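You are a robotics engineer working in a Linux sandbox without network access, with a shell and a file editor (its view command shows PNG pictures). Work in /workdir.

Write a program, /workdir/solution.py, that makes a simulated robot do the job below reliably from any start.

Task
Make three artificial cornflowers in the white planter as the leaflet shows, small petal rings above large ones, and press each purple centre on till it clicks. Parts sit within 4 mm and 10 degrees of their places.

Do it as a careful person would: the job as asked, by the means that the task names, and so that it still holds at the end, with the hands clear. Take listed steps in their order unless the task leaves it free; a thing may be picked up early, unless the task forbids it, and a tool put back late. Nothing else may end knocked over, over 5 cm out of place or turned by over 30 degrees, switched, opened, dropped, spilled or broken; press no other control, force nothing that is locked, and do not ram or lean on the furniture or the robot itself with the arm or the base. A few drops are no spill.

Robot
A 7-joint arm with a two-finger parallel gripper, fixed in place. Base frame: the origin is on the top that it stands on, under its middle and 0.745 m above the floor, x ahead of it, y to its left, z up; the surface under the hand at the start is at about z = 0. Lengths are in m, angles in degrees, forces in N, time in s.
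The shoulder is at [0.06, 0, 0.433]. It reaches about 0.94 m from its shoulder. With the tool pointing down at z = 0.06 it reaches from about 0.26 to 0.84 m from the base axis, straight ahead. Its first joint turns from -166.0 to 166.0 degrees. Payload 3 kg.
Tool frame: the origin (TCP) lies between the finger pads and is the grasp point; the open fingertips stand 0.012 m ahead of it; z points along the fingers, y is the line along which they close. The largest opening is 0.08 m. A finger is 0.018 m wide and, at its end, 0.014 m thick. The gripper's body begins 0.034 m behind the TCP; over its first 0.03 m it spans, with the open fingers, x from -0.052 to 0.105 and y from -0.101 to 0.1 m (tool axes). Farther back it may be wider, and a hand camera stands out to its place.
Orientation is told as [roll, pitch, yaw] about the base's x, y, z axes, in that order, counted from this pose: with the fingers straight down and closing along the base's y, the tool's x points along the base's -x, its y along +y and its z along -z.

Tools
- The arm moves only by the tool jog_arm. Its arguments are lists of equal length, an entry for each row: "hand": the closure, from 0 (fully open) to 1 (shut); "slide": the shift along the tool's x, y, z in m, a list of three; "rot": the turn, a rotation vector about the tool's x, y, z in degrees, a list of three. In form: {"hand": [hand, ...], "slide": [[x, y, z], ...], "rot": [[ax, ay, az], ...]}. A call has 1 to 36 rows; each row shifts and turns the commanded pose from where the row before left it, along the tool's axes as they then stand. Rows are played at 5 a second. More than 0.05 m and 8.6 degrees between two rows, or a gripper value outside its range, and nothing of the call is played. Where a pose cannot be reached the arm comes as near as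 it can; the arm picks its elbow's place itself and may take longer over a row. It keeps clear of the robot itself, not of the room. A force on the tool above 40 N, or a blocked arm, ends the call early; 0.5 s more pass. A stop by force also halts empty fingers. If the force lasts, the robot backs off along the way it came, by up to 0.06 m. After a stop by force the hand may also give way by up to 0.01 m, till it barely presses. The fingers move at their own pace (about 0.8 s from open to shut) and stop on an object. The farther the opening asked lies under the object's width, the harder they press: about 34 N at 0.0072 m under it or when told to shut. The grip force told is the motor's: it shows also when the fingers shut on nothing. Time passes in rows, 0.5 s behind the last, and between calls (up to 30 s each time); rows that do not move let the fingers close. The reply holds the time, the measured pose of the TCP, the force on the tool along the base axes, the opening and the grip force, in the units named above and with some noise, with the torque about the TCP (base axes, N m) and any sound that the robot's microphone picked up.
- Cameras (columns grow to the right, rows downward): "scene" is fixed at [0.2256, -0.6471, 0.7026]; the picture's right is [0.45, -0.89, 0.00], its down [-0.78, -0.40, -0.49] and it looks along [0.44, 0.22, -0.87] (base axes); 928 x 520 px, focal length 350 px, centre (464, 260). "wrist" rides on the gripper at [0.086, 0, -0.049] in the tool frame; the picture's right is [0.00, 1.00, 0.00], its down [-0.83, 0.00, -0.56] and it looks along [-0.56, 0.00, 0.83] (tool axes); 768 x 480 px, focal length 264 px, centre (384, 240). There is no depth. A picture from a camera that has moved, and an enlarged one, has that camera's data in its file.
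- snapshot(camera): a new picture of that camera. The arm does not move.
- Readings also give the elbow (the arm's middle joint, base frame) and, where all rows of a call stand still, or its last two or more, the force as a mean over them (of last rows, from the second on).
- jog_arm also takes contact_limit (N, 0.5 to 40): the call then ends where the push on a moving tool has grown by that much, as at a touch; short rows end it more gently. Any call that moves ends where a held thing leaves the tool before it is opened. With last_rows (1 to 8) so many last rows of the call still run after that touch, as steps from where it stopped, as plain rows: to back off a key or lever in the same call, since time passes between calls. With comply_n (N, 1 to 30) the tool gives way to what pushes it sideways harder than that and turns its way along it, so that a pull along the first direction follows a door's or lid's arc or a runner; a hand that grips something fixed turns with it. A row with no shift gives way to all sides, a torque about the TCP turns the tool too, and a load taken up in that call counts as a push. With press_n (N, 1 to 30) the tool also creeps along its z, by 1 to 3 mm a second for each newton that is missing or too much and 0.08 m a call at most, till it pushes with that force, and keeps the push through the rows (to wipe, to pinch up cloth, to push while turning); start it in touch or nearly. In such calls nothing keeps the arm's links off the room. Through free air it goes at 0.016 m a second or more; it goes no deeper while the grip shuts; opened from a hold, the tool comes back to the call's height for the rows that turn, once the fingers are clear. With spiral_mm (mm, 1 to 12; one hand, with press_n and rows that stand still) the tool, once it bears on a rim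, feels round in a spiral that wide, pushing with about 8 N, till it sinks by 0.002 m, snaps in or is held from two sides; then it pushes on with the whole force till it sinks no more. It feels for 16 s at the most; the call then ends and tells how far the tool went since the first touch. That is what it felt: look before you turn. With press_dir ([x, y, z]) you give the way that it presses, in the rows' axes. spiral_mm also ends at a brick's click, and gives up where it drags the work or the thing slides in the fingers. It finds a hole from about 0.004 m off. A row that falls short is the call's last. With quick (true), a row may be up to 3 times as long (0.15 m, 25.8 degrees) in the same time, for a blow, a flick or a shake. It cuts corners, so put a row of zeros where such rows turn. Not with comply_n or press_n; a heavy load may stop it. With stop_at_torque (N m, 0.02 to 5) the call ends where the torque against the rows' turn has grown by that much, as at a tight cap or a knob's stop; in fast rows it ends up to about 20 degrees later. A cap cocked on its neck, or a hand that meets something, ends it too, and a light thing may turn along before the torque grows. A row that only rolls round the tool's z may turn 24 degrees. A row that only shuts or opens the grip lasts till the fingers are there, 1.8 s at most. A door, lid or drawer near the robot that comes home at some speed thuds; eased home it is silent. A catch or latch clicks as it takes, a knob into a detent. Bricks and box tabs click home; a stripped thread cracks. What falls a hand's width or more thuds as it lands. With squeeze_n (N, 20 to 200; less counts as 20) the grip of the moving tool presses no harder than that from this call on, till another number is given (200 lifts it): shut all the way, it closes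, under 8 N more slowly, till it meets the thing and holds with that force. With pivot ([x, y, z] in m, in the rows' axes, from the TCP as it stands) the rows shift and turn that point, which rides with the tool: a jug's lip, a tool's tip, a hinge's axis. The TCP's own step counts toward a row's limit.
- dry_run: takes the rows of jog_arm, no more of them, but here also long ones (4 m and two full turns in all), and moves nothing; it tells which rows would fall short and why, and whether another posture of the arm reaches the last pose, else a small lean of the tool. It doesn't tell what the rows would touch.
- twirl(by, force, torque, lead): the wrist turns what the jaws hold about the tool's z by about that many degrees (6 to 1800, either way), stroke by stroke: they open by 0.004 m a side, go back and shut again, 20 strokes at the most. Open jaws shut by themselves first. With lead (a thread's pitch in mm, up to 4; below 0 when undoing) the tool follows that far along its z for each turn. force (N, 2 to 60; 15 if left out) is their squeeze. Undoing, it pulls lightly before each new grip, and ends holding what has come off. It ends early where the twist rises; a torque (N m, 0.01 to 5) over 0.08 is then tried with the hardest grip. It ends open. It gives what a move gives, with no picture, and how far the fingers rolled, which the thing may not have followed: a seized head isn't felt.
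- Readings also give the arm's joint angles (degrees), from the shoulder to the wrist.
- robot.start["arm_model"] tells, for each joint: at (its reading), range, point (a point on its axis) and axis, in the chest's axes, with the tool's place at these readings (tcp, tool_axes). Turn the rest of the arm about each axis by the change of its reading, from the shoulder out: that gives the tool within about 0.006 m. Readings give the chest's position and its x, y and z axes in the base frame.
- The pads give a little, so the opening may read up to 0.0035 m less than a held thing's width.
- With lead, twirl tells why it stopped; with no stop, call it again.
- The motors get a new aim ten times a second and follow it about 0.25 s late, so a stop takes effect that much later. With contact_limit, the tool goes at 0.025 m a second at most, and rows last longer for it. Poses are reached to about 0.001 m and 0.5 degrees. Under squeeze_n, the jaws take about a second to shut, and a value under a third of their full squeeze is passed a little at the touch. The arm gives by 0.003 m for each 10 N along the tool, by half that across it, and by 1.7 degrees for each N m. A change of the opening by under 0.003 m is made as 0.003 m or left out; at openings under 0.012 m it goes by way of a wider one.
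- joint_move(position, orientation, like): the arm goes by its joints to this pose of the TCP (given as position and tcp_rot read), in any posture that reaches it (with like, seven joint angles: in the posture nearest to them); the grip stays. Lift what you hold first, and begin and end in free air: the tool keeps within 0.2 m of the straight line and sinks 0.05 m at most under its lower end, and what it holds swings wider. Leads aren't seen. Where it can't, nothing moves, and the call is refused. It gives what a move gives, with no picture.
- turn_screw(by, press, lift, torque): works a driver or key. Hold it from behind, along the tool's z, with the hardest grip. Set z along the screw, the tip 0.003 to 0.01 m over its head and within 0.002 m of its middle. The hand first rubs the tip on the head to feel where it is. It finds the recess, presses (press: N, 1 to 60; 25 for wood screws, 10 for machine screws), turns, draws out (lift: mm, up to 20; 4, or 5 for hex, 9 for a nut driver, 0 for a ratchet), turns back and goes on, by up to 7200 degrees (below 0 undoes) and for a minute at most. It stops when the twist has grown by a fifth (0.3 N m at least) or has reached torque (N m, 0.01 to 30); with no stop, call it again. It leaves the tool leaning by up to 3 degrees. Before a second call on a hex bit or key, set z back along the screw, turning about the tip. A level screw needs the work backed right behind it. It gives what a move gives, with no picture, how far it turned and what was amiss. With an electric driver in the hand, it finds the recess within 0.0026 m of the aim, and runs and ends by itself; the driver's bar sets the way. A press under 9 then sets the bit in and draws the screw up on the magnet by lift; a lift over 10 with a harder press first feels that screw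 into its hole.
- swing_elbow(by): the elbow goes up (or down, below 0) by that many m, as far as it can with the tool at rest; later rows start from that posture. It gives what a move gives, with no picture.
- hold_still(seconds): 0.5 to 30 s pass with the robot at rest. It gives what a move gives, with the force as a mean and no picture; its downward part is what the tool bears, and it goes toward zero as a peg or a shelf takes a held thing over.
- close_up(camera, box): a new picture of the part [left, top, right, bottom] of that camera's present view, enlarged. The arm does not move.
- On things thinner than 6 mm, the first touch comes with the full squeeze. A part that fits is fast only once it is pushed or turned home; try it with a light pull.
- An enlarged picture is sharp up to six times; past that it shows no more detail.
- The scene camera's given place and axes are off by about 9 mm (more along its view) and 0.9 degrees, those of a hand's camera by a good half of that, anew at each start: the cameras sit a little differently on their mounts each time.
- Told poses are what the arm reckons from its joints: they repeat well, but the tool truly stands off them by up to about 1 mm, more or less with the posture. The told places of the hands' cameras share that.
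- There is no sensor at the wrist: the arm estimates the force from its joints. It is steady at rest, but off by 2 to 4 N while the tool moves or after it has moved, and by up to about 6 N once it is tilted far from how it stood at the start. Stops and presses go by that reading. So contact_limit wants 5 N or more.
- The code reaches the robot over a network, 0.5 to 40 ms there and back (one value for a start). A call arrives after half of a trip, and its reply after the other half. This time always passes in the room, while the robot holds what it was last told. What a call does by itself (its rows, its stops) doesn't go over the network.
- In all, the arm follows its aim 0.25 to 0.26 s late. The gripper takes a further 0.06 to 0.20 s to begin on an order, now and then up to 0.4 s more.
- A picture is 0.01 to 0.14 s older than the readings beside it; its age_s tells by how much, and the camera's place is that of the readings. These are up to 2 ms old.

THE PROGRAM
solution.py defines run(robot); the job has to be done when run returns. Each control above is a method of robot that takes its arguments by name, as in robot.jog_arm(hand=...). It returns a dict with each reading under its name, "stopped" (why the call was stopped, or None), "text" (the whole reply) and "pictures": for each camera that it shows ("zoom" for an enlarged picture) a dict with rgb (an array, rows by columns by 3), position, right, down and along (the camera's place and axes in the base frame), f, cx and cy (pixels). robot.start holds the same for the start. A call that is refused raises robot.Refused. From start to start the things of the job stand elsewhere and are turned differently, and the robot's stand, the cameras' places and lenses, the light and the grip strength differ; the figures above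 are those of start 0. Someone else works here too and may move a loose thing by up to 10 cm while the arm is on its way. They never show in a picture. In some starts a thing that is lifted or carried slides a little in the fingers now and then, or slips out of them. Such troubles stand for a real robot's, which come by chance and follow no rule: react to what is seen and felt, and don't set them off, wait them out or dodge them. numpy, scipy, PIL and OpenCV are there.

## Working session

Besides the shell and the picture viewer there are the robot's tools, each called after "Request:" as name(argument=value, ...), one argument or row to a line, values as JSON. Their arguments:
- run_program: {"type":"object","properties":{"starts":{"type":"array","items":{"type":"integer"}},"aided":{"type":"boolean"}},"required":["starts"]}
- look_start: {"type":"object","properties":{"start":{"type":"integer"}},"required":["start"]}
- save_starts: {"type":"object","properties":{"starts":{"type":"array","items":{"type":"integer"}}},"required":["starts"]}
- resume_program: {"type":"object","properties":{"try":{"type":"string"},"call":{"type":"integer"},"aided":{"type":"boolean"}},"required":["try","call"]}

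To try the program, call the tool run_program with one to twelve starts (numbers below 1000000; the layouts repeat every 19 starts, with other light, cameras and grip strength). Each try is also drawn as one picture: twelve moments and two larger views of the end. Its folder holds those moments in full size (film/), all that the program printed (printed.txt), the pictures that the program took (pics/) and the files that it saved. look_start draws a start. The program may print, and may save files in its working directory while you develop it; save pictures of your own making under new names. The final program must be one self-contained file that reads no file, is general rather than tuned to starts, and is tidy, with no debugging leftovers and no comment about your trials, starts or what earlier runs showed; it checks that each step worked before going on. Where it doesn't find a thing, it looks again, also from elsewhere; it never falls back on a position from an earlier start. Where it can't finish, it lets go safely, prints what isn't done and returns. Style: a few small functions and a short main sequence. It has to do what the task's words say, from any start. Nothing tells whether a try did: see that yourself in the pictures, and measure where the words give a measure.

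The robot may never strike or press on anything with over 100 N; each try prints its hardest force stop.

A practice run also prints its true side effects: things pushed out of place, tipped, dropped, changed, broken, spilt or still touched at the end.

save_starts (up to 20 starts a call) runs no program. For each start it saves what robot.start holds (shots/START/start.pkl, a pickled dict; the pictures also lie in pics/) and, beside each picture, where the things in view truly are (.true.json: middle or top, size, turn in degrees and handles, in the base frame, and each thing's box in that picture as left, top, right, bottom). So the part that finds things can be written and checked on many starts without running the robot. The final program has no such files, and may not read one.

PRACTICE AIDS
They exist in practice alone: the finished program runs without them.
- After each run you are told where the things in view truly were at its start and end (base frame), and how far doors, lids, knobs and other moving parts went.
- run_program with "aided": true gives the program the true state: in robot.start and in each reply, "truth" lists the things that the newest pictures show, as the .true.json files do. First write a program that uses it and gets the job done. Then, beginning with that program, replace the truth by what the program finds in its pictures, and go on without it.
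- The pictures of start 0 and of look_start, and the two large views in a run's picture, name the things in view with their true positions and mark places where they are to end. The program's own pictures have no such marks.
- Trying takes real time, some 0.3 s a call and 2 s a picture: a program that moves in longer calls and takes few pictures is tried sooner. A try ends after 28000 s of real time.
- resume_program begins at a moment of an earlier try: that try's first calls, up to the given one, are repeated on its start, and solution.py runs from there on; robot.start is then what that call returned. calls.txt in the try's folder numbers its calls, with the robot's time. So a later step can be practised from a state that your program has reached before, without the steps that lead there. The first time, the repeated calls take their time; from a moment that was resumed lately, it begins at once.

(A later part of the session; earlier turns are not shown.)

```bash
cd /workdir && ls && cat mk.sh pr.sh && wc -l p1.py p2.py p3.py p4.py dev.py dev2.py && cat p1.py
```

```text
base.py
cal.py
dev.py
dev2.py
hold.py
kin.py
leaflet.py
lib.py
main1.py
main2.py
meas.py
mk.sh
mont.py
ov.py
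p1.py
p2.py
p3.py
p4.py
pics
pr.sh
runs
shots
sol.py
solution.py
start0
t1.py
t10.py
t11.py
t12.py
t13.py
t2.py
t3.py
t4.py
t5.py
t6.py
t7.py
t8.py
t9.py
tl.py
v
v_all.txt
cat p1.py p2.py p3.py p4.py > sol.py; cat sol.py dev.py dev2.py > solution.py; python3 -c "import solution" && wc -l sol.py
sed -e 's/ j=\[[^]]*\]//' -e 's/np.float64//g' -e 's/ at \[[^]]*\]//' -e "s/'stopped: //" -e 's/  */ /g' runs/$1/printed.txt | grep -v '^ *$' | cut -c1-${2:-150}
  275 p1.py
  171 p2.py
  141 p3.py
  270 p4.py
   37 dev.py
   20 dev2.py
  914 total
"""Builds three cornflowers in the planter from the parts on the two boards, as the leaflet shows."""
from collections import namedtuple
from itertools import product

import cv2
import numpy as np
from scipy import ndimage
from scipy.optimize import least_squares
from scipy.spatial.transform import Rotation

MM = 0.001
UP = np.array([0., 0., 1.])
SHOULDER = np.array([.06, 0, .433])
TABLE = np.array([[-.04, -.59, .002], [.88, -.17, .19]])  # the room that is searched, and its cells
CELL = 3 * MM
PITCH, SOCKET_HEIGHT = .092, .054  # of the planter's sockets
STEREO, HOVER = .032, .065  # half the way between two pictures; how far from a part they are taken
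CAMERA = np.array([.086, 0, -.049])
CAMERA_AXES = Rotation.from_matrix([[0, -.8286, -.56], [1, 0, 0], [0, -.56, .8286]]).as_matrix()

# Hue from, hue to, least saturation.
COLOURS = {'green': (64, 160, .2), 'bright green': (68, 150, .3), 'yellow': (42, 64, .5), 'blue': (205, 258, .25),
           'pink': (318, 375, .3), 'purple': (262, 335, .15), 'cream': (22, 58, .15)}

# A pose is the middle of a thing's foot and its axes: z runs up its bore, x along its leaves.
Pose = namedtuple('Pose', 'p R')
# A shape (mm) has turned pieces, each a colour and a profile of (height, radius), a hold, the height at which the next
# part rests on it, how deep it is threaded before it is let go, and perhaps the edge of a leaf blade.
Shape = namedtuple('Shape', 'name pieces hold seat depth blade', defaults=[None] * 4)
# The gripped point's height and width, how far it lies ahead of the TCP, and the hand's usual pitch.
Hold = namedtuple('Hold', 'height width ahead pitch')
Fit = namedtuple('Fit', 'pose score colour')
Part = namedtuple('Part', 'shape pose')
Blob = namedtuple('Blob', 'colour points')


def stem_shape(name, length, collar):
    profile = [(0, 0), (0, 1.4), (2, 2.6), (collar - 5, 2.6), (collar - 1, 5.2), (collar, 5.2), (collar, 2.6),
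               (length - 2, 2.6), (length, 1.4), (length, 0)]
    return Shape(name, [('green', profile)], Hold(length - 27, 5.2, 0, -35), collar, 37)


def ring_shape(name, colour, hub, rim, radius, depth):
    pieces = [('green', [(0, 2.95), (0, 6.17), (hub, 6.17), (hub, 2.95)]), (colour, [(3, 6.1), (rim, radius), (rim, 0)])]
    return Shape(name, pieces, Hold(rim, 2 * radius + 2, 3.5, 0), hub, depth)


SHORT, LONG = stem_shape('short stem', 130, 60), stem_shape('long stem', 165, 82)
LEAF = Shape('leaf pair', [('green', [(0, 3.1), (0, 6.2), (14, 6.2), (14, 3.1)])], Hold(14, 12, 5.5, 0), 0, 36,
             [(6, .6, 2.9), (10, 4, 7.9), (15, 6.7, 13.7), (21, 7.9, 19.5), (27, 7.1, 24.3), (34, 4.3, 28.7), (41, .5, 31.6)])
CUP = Shape('cup', [('green', [(0, 3), (0, 5.9), (3, 8), (6, 9.45), (10, 10.55), (14, 10.8), (19, 10.05), (24, 7.65), (24, 2.42),
                               (48.4, 2.42), (50.5, 1.15), (50.5, 0)])], Hold(38, 5, 0, 0), 24, 12)
LARGE_BLUE, LARGE_YELLOW = (ring_shape(f'large {c} ring', c, 9.2, 12.5, 26, 22) for c in ('blue', 'yellow'))
SMALL_BLUE, SMALL_YELLOW = (ring_shape(f'small {c} ring', c, 9.1, 13.5, 18, 12.5) for c in ('blue', 'yellow'))
BUD = ring_shape('pink bud ring', 'pink', 18.3, 22.5, 19, 22)
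CENTRE = Shape('centre', [('purple', [(0, 2.8), (0, 6.95), (13.5, 6.95), (13.5, 6.3)]), ('purple', [(15, 5.6), (17, 5.6), (17, 0)])],
               Hold(13, 13.5, 5.5, 0), 0, 5.5)
SOCKET = Shape('socket', [('cream', [(-.1, 8), (0, 8), (0, 5.2)])])
STEM_TIP = Shape('stem tip', [('green', [(-45, 2.6), (-2, 2.6), (0, 1.4), (0, 0)])])
SOCKET_DEPTH, CUP_DEPTH, BOARD = .0345, .013, .008

# The leaflet's steps as (flower, part), the flowers counted from the left, and each flower's leaves against the row.
STEPS = [(1, LONG), (2, SHORT), (0, SHORT), (0, LEAF), (1, LEAF), (2, LEAF), (0, CUP), (1, CUP), (2, CUP),
         (0, LARGE_BLUE), (1, LARGE_YELLOW), (2, BUD), (0, SMALL_BLUE), (1, SMALL_YELLOW), (0, CENTRE), (1, CENTRE), (2, CENTRE)]
LEAF_TURNS = (25, -15, 35)
SHAPES = list({shape.name: shape for _, shape in STEPS}.values())


# ---------------------------------------------------------------- geometry

def unit(v):
    return v / np.maximum(np.linalg.norm(v, axis=-1, keepdims=True), 1e-12)


def rotation(angles):
    return Rotation.from_euler('xyz', angles, degrees=True).as_matrix()


def tool_axes(angles):
    return rotation(angles) @ np.diag([-1., 1., -1.])


def heading(v):
    return np.degrees(np.arctan2(v[1], v[0]))


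def tilt(R):
    return np.degrees(np.arccos(np.clip(R[2, 2], -1, 1)))


def upright(p, yaw=0.):
    return Pose(np.array(p, float), rotation([0, 0, yaw]))


def compose(a, b):
    return Pose(a.p + a.R @ b.p, a.R @ b.R)


def inverse(a):
    return Pose(-a.R.T @ a.p, a.R.T)


def along(pose, height):
    return pose.p + height * pose.R[:, 2]


def grid(*axes):
    return np.array(list(product(*axes)), float)


def height_of(shape):
    return max([z for _, profile in shape.pieces for z, _ in profile] + [z for _, _, z in shape.blade or []]) * MM


def surface(shape, pose):
    """Points all over the shape, about 5 mm apart."""
    points = [(sx * x, sy * y, z) for x, y, z in shape.blade or [] for sx in (-1, 1) for sy in (-1, 1)]
    for _, profile in shape.pieces:
        for a, b in zip(profile, profile[1:]):
            for z, r in np.linspace(a, b, int(np.hypot(a[0] - b[0], a[1] - b[1]) / 5) + 1, endpoint=False):
                points += [(r * np.cos(t), r * np.sin(t), z) for t in np.linspace(0, 2 * np.pi, int(r) + 2, endpoint=False)]
    return pose.p + np.array(points) * MM @ pose.R.T


# ---------------------------------------------------------------- seeing

class View:
    """A picture of the hand's camera, with the camera's measured mounting error taken out."""

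    def __init__(self, picture, mount):
        axes = Rotation.from_matrix(np.array([picture[k] for k in ('right', 'down', 'along')]).T).as_matrix()
        self.eye = picture['position'] + axes @ mount[:3]
        self.axes = axes @ Rotation.from_rotvec(mount[3:]).as_matrix()
        self.f, self.middle = picture['f'], np.array([picture['cx'], picture['cy']]) - .5
        self.rgb = cv2.GaussianBlur(picture['rgb'].astype('f4'), (0, 0), .8)
        self.hsv = cv2.cvtColor(cv2.GaussianBlur(self.rgb, (0, 0), .8) + 3, cv2.COLOR_RGB2HSV)
        self.maps = {}

    def pixels(self, points):
        d = (points - self.eye) @ self.axes
        return self.middle + self.f * d[..., :2] / np.maximum(d[..., 2:], 1e-4)

    def sees(self, points, margin=3):
        uv = self.pixels(points)
        return ((uv > margin) & (uv < np.array(self.rgb.shape[1::-1]) - margin)).all(-1)

    def sample(self, image, points):
        uv = self.pixels(points).astype('f4')
        return cv2.remap(image, uv[..., 0], uv[..., 1], cv2.INTER_LINEAR, borderMode=cv2.BORDER_REPLICATE)

    def mask(self, colour):
        if colour not in self.maps:
            low, high, least = COLOURS[colour]
            off = np.abs((self.hsv[..., 0] - (low + high) / 2 + 180) % 360 - 180)
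            self.maps[colour] = np.clip(((high - low) / 2 - off) / 8 + .5, 0, 1) * np.clip((self.hsv[..., 1] - least) / .12 + .5, 0, 1)
        return self.maps[colour]

    def edges(self, blur):
        """Cosine and sine of twice the direction across the edge at each pixel; short where there is none."""
        if blur not in self.maps:
            soft = cv2.GaussianBlur(np.sqrt(self.rgb), (0, 0), blur) * blur / 8
            gx, gy = cv2.Sobel(soft, -1, 1, 0), cv2.Sobel(soft, -1, 0, 1)
            both = np.dstack([(gx * gx - gy * gy).sum(2), 2 * (gx * gy).sum(2)])
            self.maps[blur] = both / ((gx * gx + gy * gy).sum(2, keepdims=True) + .1 ** 2)
        return self.maps[blur]


def turned_edges(profile, eye):
    """Rows (point, outward normal, tangent, 1 for silhouette or 0 for crease) of what an eye sees of a turned piece."""
    zr = np.array(profile, float) * MM
    normals = unit(np.diff(zr, axis=0) * [1, -1])[:, ::-1]
    reach, toward, rows = np.hypot(*eye[:2]), np.arctan2(eye[1], eye[0]), []

    def add(z, r, angle, normal, tangent, outer):
        z, r, angle = np.broadcast_arrays(z, r, angle + toward)
        out, round_ = np.c_[np.cos(angle), np.sin(angle), 0 * z], np.c_[-np.sin(angle), np.cos(angle), 0 * z]
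        run = round_ if tangent is None else tangent[1] * out + tangent[0] * UP
        rows.append(np.c_[r[:, None] * out + z[:, None] * UP, normal[1] * out + normal[0] * UP, run, outer + 0 * z])

    for a, b, normal in zip(zr, zr[1:], normals):
        cosine = (a[1] - normal[0] * (eye[2] - a[0]) / normal[1]) / reach if abs(normal[1]) > .01 else 9
        if abs(cosine) < 1:
            count = int(np.clip(np.linalg.norm(b - a) / MM, 1, 30))
            z, r = (a + (b - a) * (np.arange(count)[:, None] + .5) / count).T
            for side in (-1, 1):
                add(z, r, side * np.arccos(cosine), normal, b - a, 1)
    for i, (z, r) in enumerate(zr):
        pair = normals[[max(i - 1, 0), min(i, len(normals) - 1)]]
        if r == 0 or pair[0, 1] * pair[1, 0] < pair[0, 0] * pair[1, 1] - 1e-9:
            continue
        angle = np.linspace(-np.pi, np.pi, int(np.clip(6 * r / MM, 12, 48)), endpoint=False)
        faces = np.sum([n[1] * (reach * np.cos(angle) - r) + n[0] * (eye[2] - z) > 0 for n in pair], axis=0)
        add(z, r, angle[faces == 1], pair.sum(0), None, 1)
        if pair[0] @ pair[1] < .5 or i in (0, len(normals)):
            add(z, r, angle[faces == 2], (0, 1), None, 0)
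    return np.vstack(rows)


def blade_edges(blade):
    edge = np.array(blade) * MM
    mid, run = (edge[1:] + edge[:-1]) / 2, np.diff(edge, axis=0)
    rows = np.vstack([np.c_[mid + k * run, np.tile([0, 1, 0], (len(mid), 1)), run, np.ones(len(mid))] for k in (-.3, 0, .3)])
    return np.vstack([rows * ([sx, sy, 1] * 3 + [1]) for sx in (-1, 1) for sy in (-1, 1)])


def outline(shape, pose, eye):
    """For each piece: its colour, edge points, their outward directions as seen, and which of them are silhouette."""
    local = pose.R.T @ (eye - pose.p)
    pieces = [(colour, turned_edges(profile, local)) for colour, profile in shape.pieces]
    for colour, rows in pieces + ([('green', blade_edges(shape.blade))] if shape.blade else []):
        out = unit(np.cross(rows[:, 6:9], rows[:, :3] - local))
        out *= np.where((out * rows[:, 3:6]).sum(1, keepdims=True) < 0, -1, 1)
        yield colour, pose.p + rows[:, :3] @ pose.R.T, out @ pose.R.T, rows[:, 9] > 0


def match(shape, pose, views, shifts, gap=1.2 * MM):
    """For each shift of the pose: how well the shape's colours end at its outline, and how well edges run along it."""
    colours, edges = [], []
    for view in views:
        blur = max(1, round(.35 * gap * view.f / np.linalg.norm(pose.p - view.eye)))
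        for colour, points, out, outer in outline(shape, pose, view.eye):
            moved, mask = shifts[:, None] + points, view.mask(colour)
            colours.append((view.sample(mask, moved - gap * out) - view.sample(mask, moved + gap * out))[:, outer])
            if colour == shape.pieces[0][0]:
                u, v = unit(view.pixels(points + MM * out) - view.pixels(points)).T
                edges.append((view.sample(view.edges(blur), moved) * np.c_[u * u - v * v, 2 * u * v]).sum(2))
    return np.hstack(colours).mean(1), np.hstack(edges).mean(1)


def edge_offsets(shape, pose, view, reach):
    """Edge points, their directions, how far along these the picture's edge lies, and how clear it is."""
    steps = np.arange(-reach - .3 * MM, reach + .31 * MM, .05 * MM)
    blur = max(1.5, .5 * np.linalg.norm(pose.p - view.eye) / view.f / (.05 * MM))
    for colour, points, out, outer in outline(shape, pose, view.eye):
        if colour != shape.pieces[0][0]:
            continue
        line = points[:, None] + steps[:, None] * out[:, None]
        seen = np.sqrt(view.sample(view.rgb, line))
        slope = np.linalg.norm(ndimage.gaussian_filter1d(seen, blur, axis=1, order=1, mode='nearest'), axis=2) * blur
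        peak = (slope >= np.roll(slope, 1, 1)) & (slope >= np.roll(slope, -1, 1)) & (np.abs(steps) <= reach)
        fall = -ndimage.gaussian_filter1d(view.sample(view.mask(colour), line), 8, axis=1, order=1, mode='nearest') * 20
        merit = peak * np.tanh(slope / .15) * np.where(outer[:, None], np.clip(.5 + fall, .1, 1), .6) / (1 + (steps / reach) ** 2)
        yield points, out, steps[merit.argmax(1)], merit.max(1) * view.sees(points)


def refine(shape, pose, views, prior, spread):
    """Moves the pose onto the edges in the views, held to the prior by its spread; gives the share of edges met too."""
    stiff = np.kron(np.eye(2), prior.R.T) / np.array(spread)[:, None]
    pivot = height_of(shape) / 2
    for reach in np.array([2.5, 2, 1.5, 1, .7, .5]) * MM:
        points, out, offset, merit = map(np.concatenate, zip(*[e for v in views for e in edge_offsets(shape, pose, v, reach)]))
        middle = along(pose, pivot)
        rows = np.c_[out, np.cross(points - middle, out)]
        back = np.r_[along(prior, pivot) - middle, Rotation.from_matrix(prior.R @ pose.R.T).as_rotvec()]
        step = np.zeros(6)
        for _ in range(6):
            weight = merit / (1 + ((rows @ step - offset) / (.25 * reach)) ** 2) / (.5 * MM) ** 2
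            step = np.linalg.solve((rows.T * weight) @ rows + stiff.T @ stiff, (rows.T * weight) @ offset + stiff.T @ stiff @ back)
        R = Rotation.from_rotvec(step[3:]).as_matrix() @ pose.R
        pose = Pose(middle + step[:3] - pivot * R[:, 2], R)
    return pose, np.mean((np.abs(rows @ step - offset) < .3 * MM) & (merit > .1))


def fit(shape, guess, views, reach, turn):
    """The pose near the guess that the views show best; reach (mm) and turn (degrees) go by the guess's axes."""
    reach, found = np.array(reach) * MM, []
    shifts = grid(*[np.linspace(-r, r, 2 * int(r / (1.5 * MM)) + 1) if r >= 1.5 * MM else [0] for r in reach]) @ guess.R.T
    score = sum(match(shape, guess, views, shifts)) - .05 * np.sum((shifts @ guess.R / reach) ** 2, axis=1)
    for _ in range(3):
        shift = shifts[score.argmax()]
        score[np.linalg.norm(shifts - shift, axis=1) < 2.5 * MM] = -9
        pose, met = refine(shape, Pose(guess.p + shift, guess.R), views, guess, np.r_[reach, np.radians(turn)] / 2)
        colour, edge = match(shape, pose, views, np.zeros((1, 3)), .8 * MM)
        found.append(Fit(pose, (met + colour[0] + edge[0]) / 3, colour[0]))
    return max(found, key=lambda f: f.score)
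```

```bash
cd /workdir && cat p2.py p3.py
```

```text
# ---------------------------------------------------------------- the arm

class Trouble(Exception):
    """A step went wrong and has to be begun anew."""


def hand_boxes(opening):
    """Opposite corners, in the tool frame, of both fingertips, both fingers, palm, back, camera and wrist."""
    w = opening / 2
    return np.array([[(-.009, w, -.012), (.009, w + .014, .012)], [(-.009, -w - .014, -.012), (.009, -w, .012)],
                     [(-.01, w, -.036), (.01, w + .028, -.012)], [(-.01, -w - .028, -.036), (.01, -w, -.012)],
                     [(-.028, -.104, -.12), (.028, .104, -.036)], [(-.054, -.035, -.1), (0, .035, -.036)],
                     [(0, -.024, -.11), (.106, .024, -.035)], [(-.075, -.075, -.33), (.075, .075, -.11)]])


def lowest(tool, boxes):
    return tool.p[2] + (boxes * tool.R[2]).min(1).sum(1).min()


def wrist_of(tool):
    """Where the wrist joint is: behind the hand and to the side of the base."""
    z = tool.R[:, 2]
    return tool.p - .21 * z + .088 * unit(np.cross(z, np.cross((SHOULDER - tool.p) * [1, 1, 0], z)))


def clearance(tool, opening, points):
    """The least gap between the points and the hand or the wrist joint."""
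    boxes, local = hand_boxes(opening), (points[:, None] - tool.p) @ tool.R
    gaps = np.linalg.norm(np.maximum(np.maximum(boxes[:, 0] - local, local - boxes[:, 1]), 0), axis=2)
    return min(gaps.min(), np.linalg.norm(points - wrist_of(tool), axis=1).min() - .06)


def shifted(pose, by):
    return Pose(pose.p + by, pose.R)


class Arm:
    def __init__(self, robot):
        self.robot, self.reading, self.model = robot, robot.start, robot.start['arm_model']
        self.closure, self.mount, self.clicked = 0., np.zeros(6), False
        self.part = self.held = None

    @property
    def pose(self):
        return Pose(np.array(self.reading['position'], float), tool_axes(self.reading['tcp_rot']))

    def forward(self, joints):
        pose = Pose(np.array(self.robot.start['chest position'], float), np.eye(3))
        turns = Rotation.from_rotvec(np.array(self.model['axis']) * (joints - self.model['at'])[:, None], degrees=True)
        for R, point in zip(turns.as_matrix(), np.array(self.model['point'])):
            pose = compose(pose, Pose(point - R @ point, R))
        return compose(pose, Pose(np.array(self.model['tcp']), np.array(self.model['tool_axes']).T))

    def joints_for(self, tool):
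        """Joint angles for the pose with the elbow up and the forearm unrolled, or None if it is not well within reach."""
        def miss(q):
            pose = self.forward(q)
            return np.r_[(pose.p - tool.p) / MM, 100 * (pose.R - tool.R).ravel(), q[2] / 40, q[4] / 120]
        if np.linalg.norm(wrist_of(tool) - SHOULDER) > .73:
            return None
        bearing, (low, high) = heading(tool.p - SHOULDER), np.array(self.model['range']).T
        roll = bearing - heading(tool.R[:, 1]) + 90
        solved = least_squares(miss, [bearing, 20, 0, 130, 0, 40, roll], method='lm', max_nfev=300)
        joints = (solved.x - (low + high) / 2 + 180) % 360 + (low + high) / 2 - 180
        if np.abs(solved.fun[:12]).max() < .5 and (joints > low + 3).all() and (joints < high - 2).all() and joints[3] > 35:
            return joints

    def note(self, reading):
        self.reading = reading
        self.clicked |= any(line.startswith('heard') and ('snap' in line or 'click' in line) for line in reading['text'].split('\n'))
        if self.part and (reading['width'] < .002 or 'left the tool' in reading['text']):
            name, self.part = self.part.name, None
            raise Trouble(f'the {name} slipped out of the fingers')

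    def go(self, goal, step=.04, rest=1, **options):
        """Moves the tool in a straight line; tells whether it went all the way."""
        start = self.pose
        turn = Rotation.from_matrix(start.R.T @ goal.R).as_rotvec(degrees=True)
        count = int(max(np.linalg.norm(goal.p - start.p) / step, np.linalg.norm(turn) / 7)) + 1
        ways = Rotation.from_rotvec(np.arange(count)[:, None] / count * turn, degrees=True)
        slide = ways.inv().apply(start.R.T @ (goal.p - start.p) / count).tolist() + [[0, 0, 0]] * rest
        rot = [(turn / count).tolist()] * count + [[0, 0, 0]] * rest
        for k in range(0, len(slide), 36):
            rows = slice(k, k + 36)
            self.note(self.robot.jog_arm(hand=[self.closure] * len(rot[rows]), slide=slide[rows], rot=rot[rows], **options))
            if self.reading['stopped']:
                return False
        return np.linalg.norm(self.pose.p - goal.p) < .006

    def creep(self, goal, step=.003, limit=7):
        """Moves slowly and stops at a touch."""
        return self.go(goal, step, rest=0, contact_limit=limit)

    def settle(self, goal, point=(0, 0, 0)):
        """Corrects the last millimetre, so that the point of the tool frame is where the goal has it."""
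        for _ in range(3):
            error = goal.p + goal.R @ point - self.pose.p - self.pose.R @ point
            if np.linalg.norm(error) > .3 * MM:
                self.go(shifted(self.pose, error), .002)

    def grip(self, opening):
        self.closure = float(np.clip(1 - opening / .08, 0, 1))
        self.note(self.robot.jog_arm(hand=[self.closure] * 2, slide=[[0, 0, 0]] * 2, rot=[[0, 0, 0]] * 2, squeeze_n=20))

    def wait(self):
        self.note(self.robot.hold_still(seconds=.5))

    def swing(self, goal, splits=2):
        """Goes by the joints through free air, in halves if the whole way is refused."""
        joints = self.joints_for(goal)
        if joints is None:
            raise Trouble('a pose is out of reach')
        angles = Rotation.from_matrix(goal.R @ np.diag([-1., 1., -1.])).as_euler('xyz', degrees=True)
        try:
            self.note(self.robot.joint_move(position=goal.p.tolist(), orientation=angles.tolist(), like=joints.tolist()))
        except self.robot.Refused as refusal:
            if not splits:
                raise Trouble(str(refusal))
            half = self.forward((joints + self.reading['joint angles']) / 2)
            self.swing(self.above(half, min(self.underside(self.pose), self.underside(goal))), splits - 1)
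            self.swing(goal, splits - 1)
        if self.reading['stopped']:
            raise Trouble('the arm was stopped on its way')

    def underside(self, tool):
        """The height of the lowest point of the hand and of what it holds."""
        low = lowest(tool, hand_boxes(.08))
        return min(low, compose(tool, self.held).p[2]) if self.part else low

    def above(self, tool, level):
        """The tool's pose raised till all is over the level, and drawn toward mid reach as far as the arm needs it."""
        tool = shifted(tool, max(level - self.underside(tool), 0) * UP)
        out = (tool.p - SHOULDER) * [1, 1, 0]
        for share in np.linspace(0, 1, 13):
            pose = shifted(tool, share * (.52 * unit(out) - out))
            if self.joints_for(pose) is not None:
                return pose
        return tool

    def travel(self, goal, level):
        """Rises over the level, crosses, and stops over the goal."""
        if self.underside(self.pose) < level - .005:
            self.go(self.above(self.pose, level), rest=0)
        goal = self.above(goal, level)
        if np.linalg.norm(goal.p - self.pose.p) < .1 and np.trace(goal.R.T @ self.pose.R) > 2.9:
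            self.go(goal, .02)
        else:
            self.swing(goal)

    def zoom(self, box):
        return View(self.robot.close_up(camera='wrist', box=list(map(float, box)))['pictures']['zoom'], self.mount)

    def look(self, points, margin):
        """A picture of the hand's camera, enlarged to just take in the points and the margin round them."""
        axes, size = self.pose.R @ CAMERA_AXES, np.array([384., 240.])
        d = (points - self.pose.p - self.pose.R @ CAMERA) @ axes - self.mount[:3]
        d[:, 2] = np.maximum(d[:, 2], .02)
        low, high = (size + 264 * (d[:, :2] - margin) / d[:, 2:]).min(0), (size + 264 * (d[:, :2] + margin) / d[:, 2:]).max(0)
        half = size * np.clip(((high - low) / 2 / size).max(), 1 / 6, .99)
        middle = np.clip((low + high) / 2, half, 2 * size - half)
        return self.zoom(np.r_[middle - half, middle + half])

    def measure(self, shape, guess, reach, turn):
        """Fits the shape to two pictures, taken from either side of where the tool stands."""
        stand, views = self.pose, []
        for side in (-1, 1):
            self.go(shifted(stand, side * STEREO * stand.R[:, 1]), .02, rest=2)
            views.append(self.look(surface(shape, guess), max(reach) * MM + .004))
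        return fit(shape, guess, views, reach, turn)


# ---------------------------------------------------------------- finding things

STATIONS = [Pose(np.array([x, y, .36]), tool_axes([0, pitch, yaw])) for x, y, yaw, pitch in (
    (.42, -.38, 90, 12), (.64, -.37, 90, 12), (.66, -.32, -80, 10), (.46, -.33, -90, 10), (.25, -.36, -80, 10),
    (.28, -.38, 90, 8), (.22, -.44, 100, -12), (.1, -.38, 90, 8), (.04, -.44, 80, -12))]
SURVEY_LEVEL = .29


def find_planter(view):
    """The three sockets of the dark bed in a white rim that the view shows, from left (-x) to right."""
    px = 2 * MM
    x, y = np.meshgrid(np.arange(-70, 71) * px, np.arange(-20, 21) * px)
    model = (np.abs(x) > .133) | (np.abs(y) > .033) | (np.hypot((x + PITCH / 2) % PITCH - PITCH / 2, y) < .008)
    light, best = np.log(view.rgb.mean(2) + 10), (.4, None)
    square = np.stack(np.meshgrid(np.arange(-190, 191) * px, np.arange(-150, 151) * px, [0.]), -1)[:, :, 0]
    for yaw in range(-90, 90, 2):
        plane = square @ rotation([0, 0, yaw]).T + [*TABLE.mean(0)[:2], SOCKET_HEIGHT]
        _, score, _, (i, j) = cv2.minMaxLoc(cv2.matchTemplate(view.sample(light, plane), model.astype('f4'), cv2.TM_CCOEFF_NORMED))
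        if score > best[0]:
            best = score, plane[j + 20, i + 70] + np.outer([-PITCH, 0, PITCH], rotation([0, 0, yaw])[:, 0])
    return best[1]


def sight_sockets(arm, sockets, stands, level):
    """(view, socket's number, direction in the camera) for each socket seen from each stand over the planter."""
    sights = []
    for yaw, pitch, height in stands:
        arm.travel(Pose(sockets[1] + height * UP, tool_axes([0, pitch, yaw])), level)
        arm.wait()
        view = arm.look(sockets, .03)
        for i, socket in enumerate(sockets):
            rough = fit(SOCKET, upright(socket), [view], [24, 24, .01], [.01] * 3).pose
            pose, met = refine(SOCKET, rough, [view], rough, [.02] * 3 + [1e-4] * 3)
            if met > .7:
                sights.append((view, i, unit(pose.p - view.eye) @ view.axes))
    return sights


def calibrate(arm, sockets):
    """Measures how the camera sits on the hand, and the sockets with it; None if the pictures disagree."""
    arm.mount = np.zeros(6)
    stands = [(135, 0, .15), (80, 25, .2), (40, -20, .16), (10, 25, .15), (-30, 0, .2), (-60, 30, .15), (-100, 0, .15)]
    sights = sight_sockets(arm, sockets, stands, .185)

    def miss(x):
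        R = Rotation.from_rotvec(x[3:6]).as_matrix()
        return np.concatenate([np.cross(v.axes @ R @ d, x[6 + 3 * i:9 + 3 * i] - v.eye - v.axes @ x[:3]) for v, i, d in sights]) / MM
    if len(sights) >= 14:
        solved = least_squares(miss, np.r_[np.zeros(6), sockets.ravel()], x_scale=MM, loss='soft_l1', f_scale=.2)
        if np.sort(np.abs(solved.fun))[-3] < .8:
            arm.mount = solved.x[:6]
            return solved.x[6:].reshape(3, 3)


def locate_planter(arm, bench):
    """Looks for the planter from one station after the other; the first time, it measures the camera on it too."""
    for stand in STATIONS:
        arm.travel(stand, max(bench.level(), SURVEY_LEVEL))
        arm.wait()
        sockets = find_planter(arm.zoom([4, 2, 764, 477]))
        if sockets is not None and bench.sockets is None:
            sockets = calibrate(arm, sockets)
        elif sockets is not None:
            sockets[:, 2], view = bench.sockets[:, 2], arm.look(sockets, .04)
            fits = [fit(SOCKET, upright(socket), [view], [7, 7, .01], [.01] * 3) for socket in sockets]
            sockets = np.array([f.pose.p if f.score > .4 else socket for f, socket in zip(fits, sockets)])
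        if sockets is not None:
            bench.sockets = sockets
            return
    raise Trouble('the planter is not to be seen')


def in_planter(points, sockets):
    """Which points lie in the planter or in the room that its flowers take."""
    local = (points - sockets[1]) @ rotation([0, 0, heading(sockets[2] - sockets[0])])
    x, y, z = np.abs(local[..., 0]), np.abs(local[..., 1]), local[..., 2]
    off = np.hypot(np.minimum(x, np.abs(x - PITCH)), y)
    return (x < .14) & (y < .04) & (z < -.004) | (off < .009) | (off < .05) & (z > .024)


def carve(views, sockets):
    """Blobs of space over the table that have a part's colour in the views from all round, the largest first."""
    cells = np.stack(np.meshgrid(*[np.arange(a, b, CELL) for a, b in TABLE.T], indexing='ij'), -1).astype('f4')
    rows, colours = cells.reshape(len(cells), -1, 3), ('bright green', 'yellow', 'blue', 'pink', 'purple')
    votes, count = np.zeros((*rows.shape[:2], len(colours)), 'f4'), 0
    for view in views:
        uv, ray = view.pixels(rows).astype('f4'), rows - view.eye.astype('f4')
        seen = view.sees(rows) & (np.hypot(ray[..., 0], ray[..., 1]) < -1.6 * ray[..., 2])
        for k, colour in enumerate(colours):
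            votes[..., k] += seen * cv2.remap(cv2.dilate(view.mask(colour), np.ones((3, 3))), uv, None, cv2.INTER_LINEAR)
        count = count + seen
    solid = (votes > np.maximum(.72 * count, 2.2)[..., None]).reshape(*cells.shape[:3], -1)
    solid[in_planter(cells, sockets)] = False
    blobs = []
    for k, colour in enumerate(colours):
        labels, _ = ndimage.label(solid[..., k], np.ones((3, 3, 3)))
        for n, box in enumerate(ndimage.find_objects(labels), 1):
            points = cells[box][labels[box] == n].astype(float)
            if len(points) >= 20 and points[:, 2].min() < .1:
                blobs.append(Blob(colour.split()[-1], points))
    return sorted(blobs, key=lambda blob: -len(blob.points))


def standing_part(blob, views):
    """The part that stands upright on its board where the blob is, or None."""
    middle, found = np.median(blob.points, 0), [(.4, None)]
    yaw = heading(np.linalg.svd(blob.points[:, :2] - middle[:2], full_matrices=False)[2][0])
    guess, shifts = upright([*middle[:2], BOARD], yaw), grid(*[np.arange(-16, 17, 1.6)] * 2, [0]) * MM
    for shape in (s for s in SHAPES if s.pieces[-1][0] == blob.colour):
        points = surface(shape, guess)
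        near = sorted((v for v in views if v.sees(points).all()), key=lambda v: np.linalg.norm(v.eye - middle))[:6]
        score = sum(match(shape, guess, near, shifts, 2 * MM)) / 2 if len(near) > 1 else np.zeros(1)
        if score.max() > .25:
            pose = shifted(guess, shifts[score.argmax()])
            pose = refine(shape, pose, near, pose, [.002, .002, .0003, *np.radians(turn_reach(shape)) / 2])[0]
            score = sum(match(shape, pose, near, np.zeros((1, 3)), 1.6 * MM))[0] / 2
            found.append((score * (1.08 if shape is LONG else 1), Part(shape, pose)))
    return max(found, key=lambda f: f[0])[1]


def turn_reach(shape):
    """How far a standing part may be turned from its guess, in degrees: stems lean in their rail, leaves point."""
    return [4, 4, .5] if shape in (SHORT, LONG) else [1.5, 1.5, 8 if shape.blade else .5]


def survey(arm, bench):
    """Finds the planter and all loose parts anew."""
    locate_planter(arm, bench)
    views = []
    for stand in STATIONS:
        arm.travel(stand, max(bench.level(), SURVEY_LEVEL))
        arm.wait()
        views += [arm.zoom([0, 40, 416, 300]), arm.zoom([352, 40, 768, 300])]
    bench.parts, bench.blobs = [], []
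    for blob in carve(views, bench.sockets):
        middle = np.median(blob.points, 0)
        if all(np.linalg.norm(surface(*part) - middle, axis=1).min() > .016 for part in bench.parts):
            part = standing_part(blob, views)
            (bench.parts if part else bench.blobs).append(part or blob)
```

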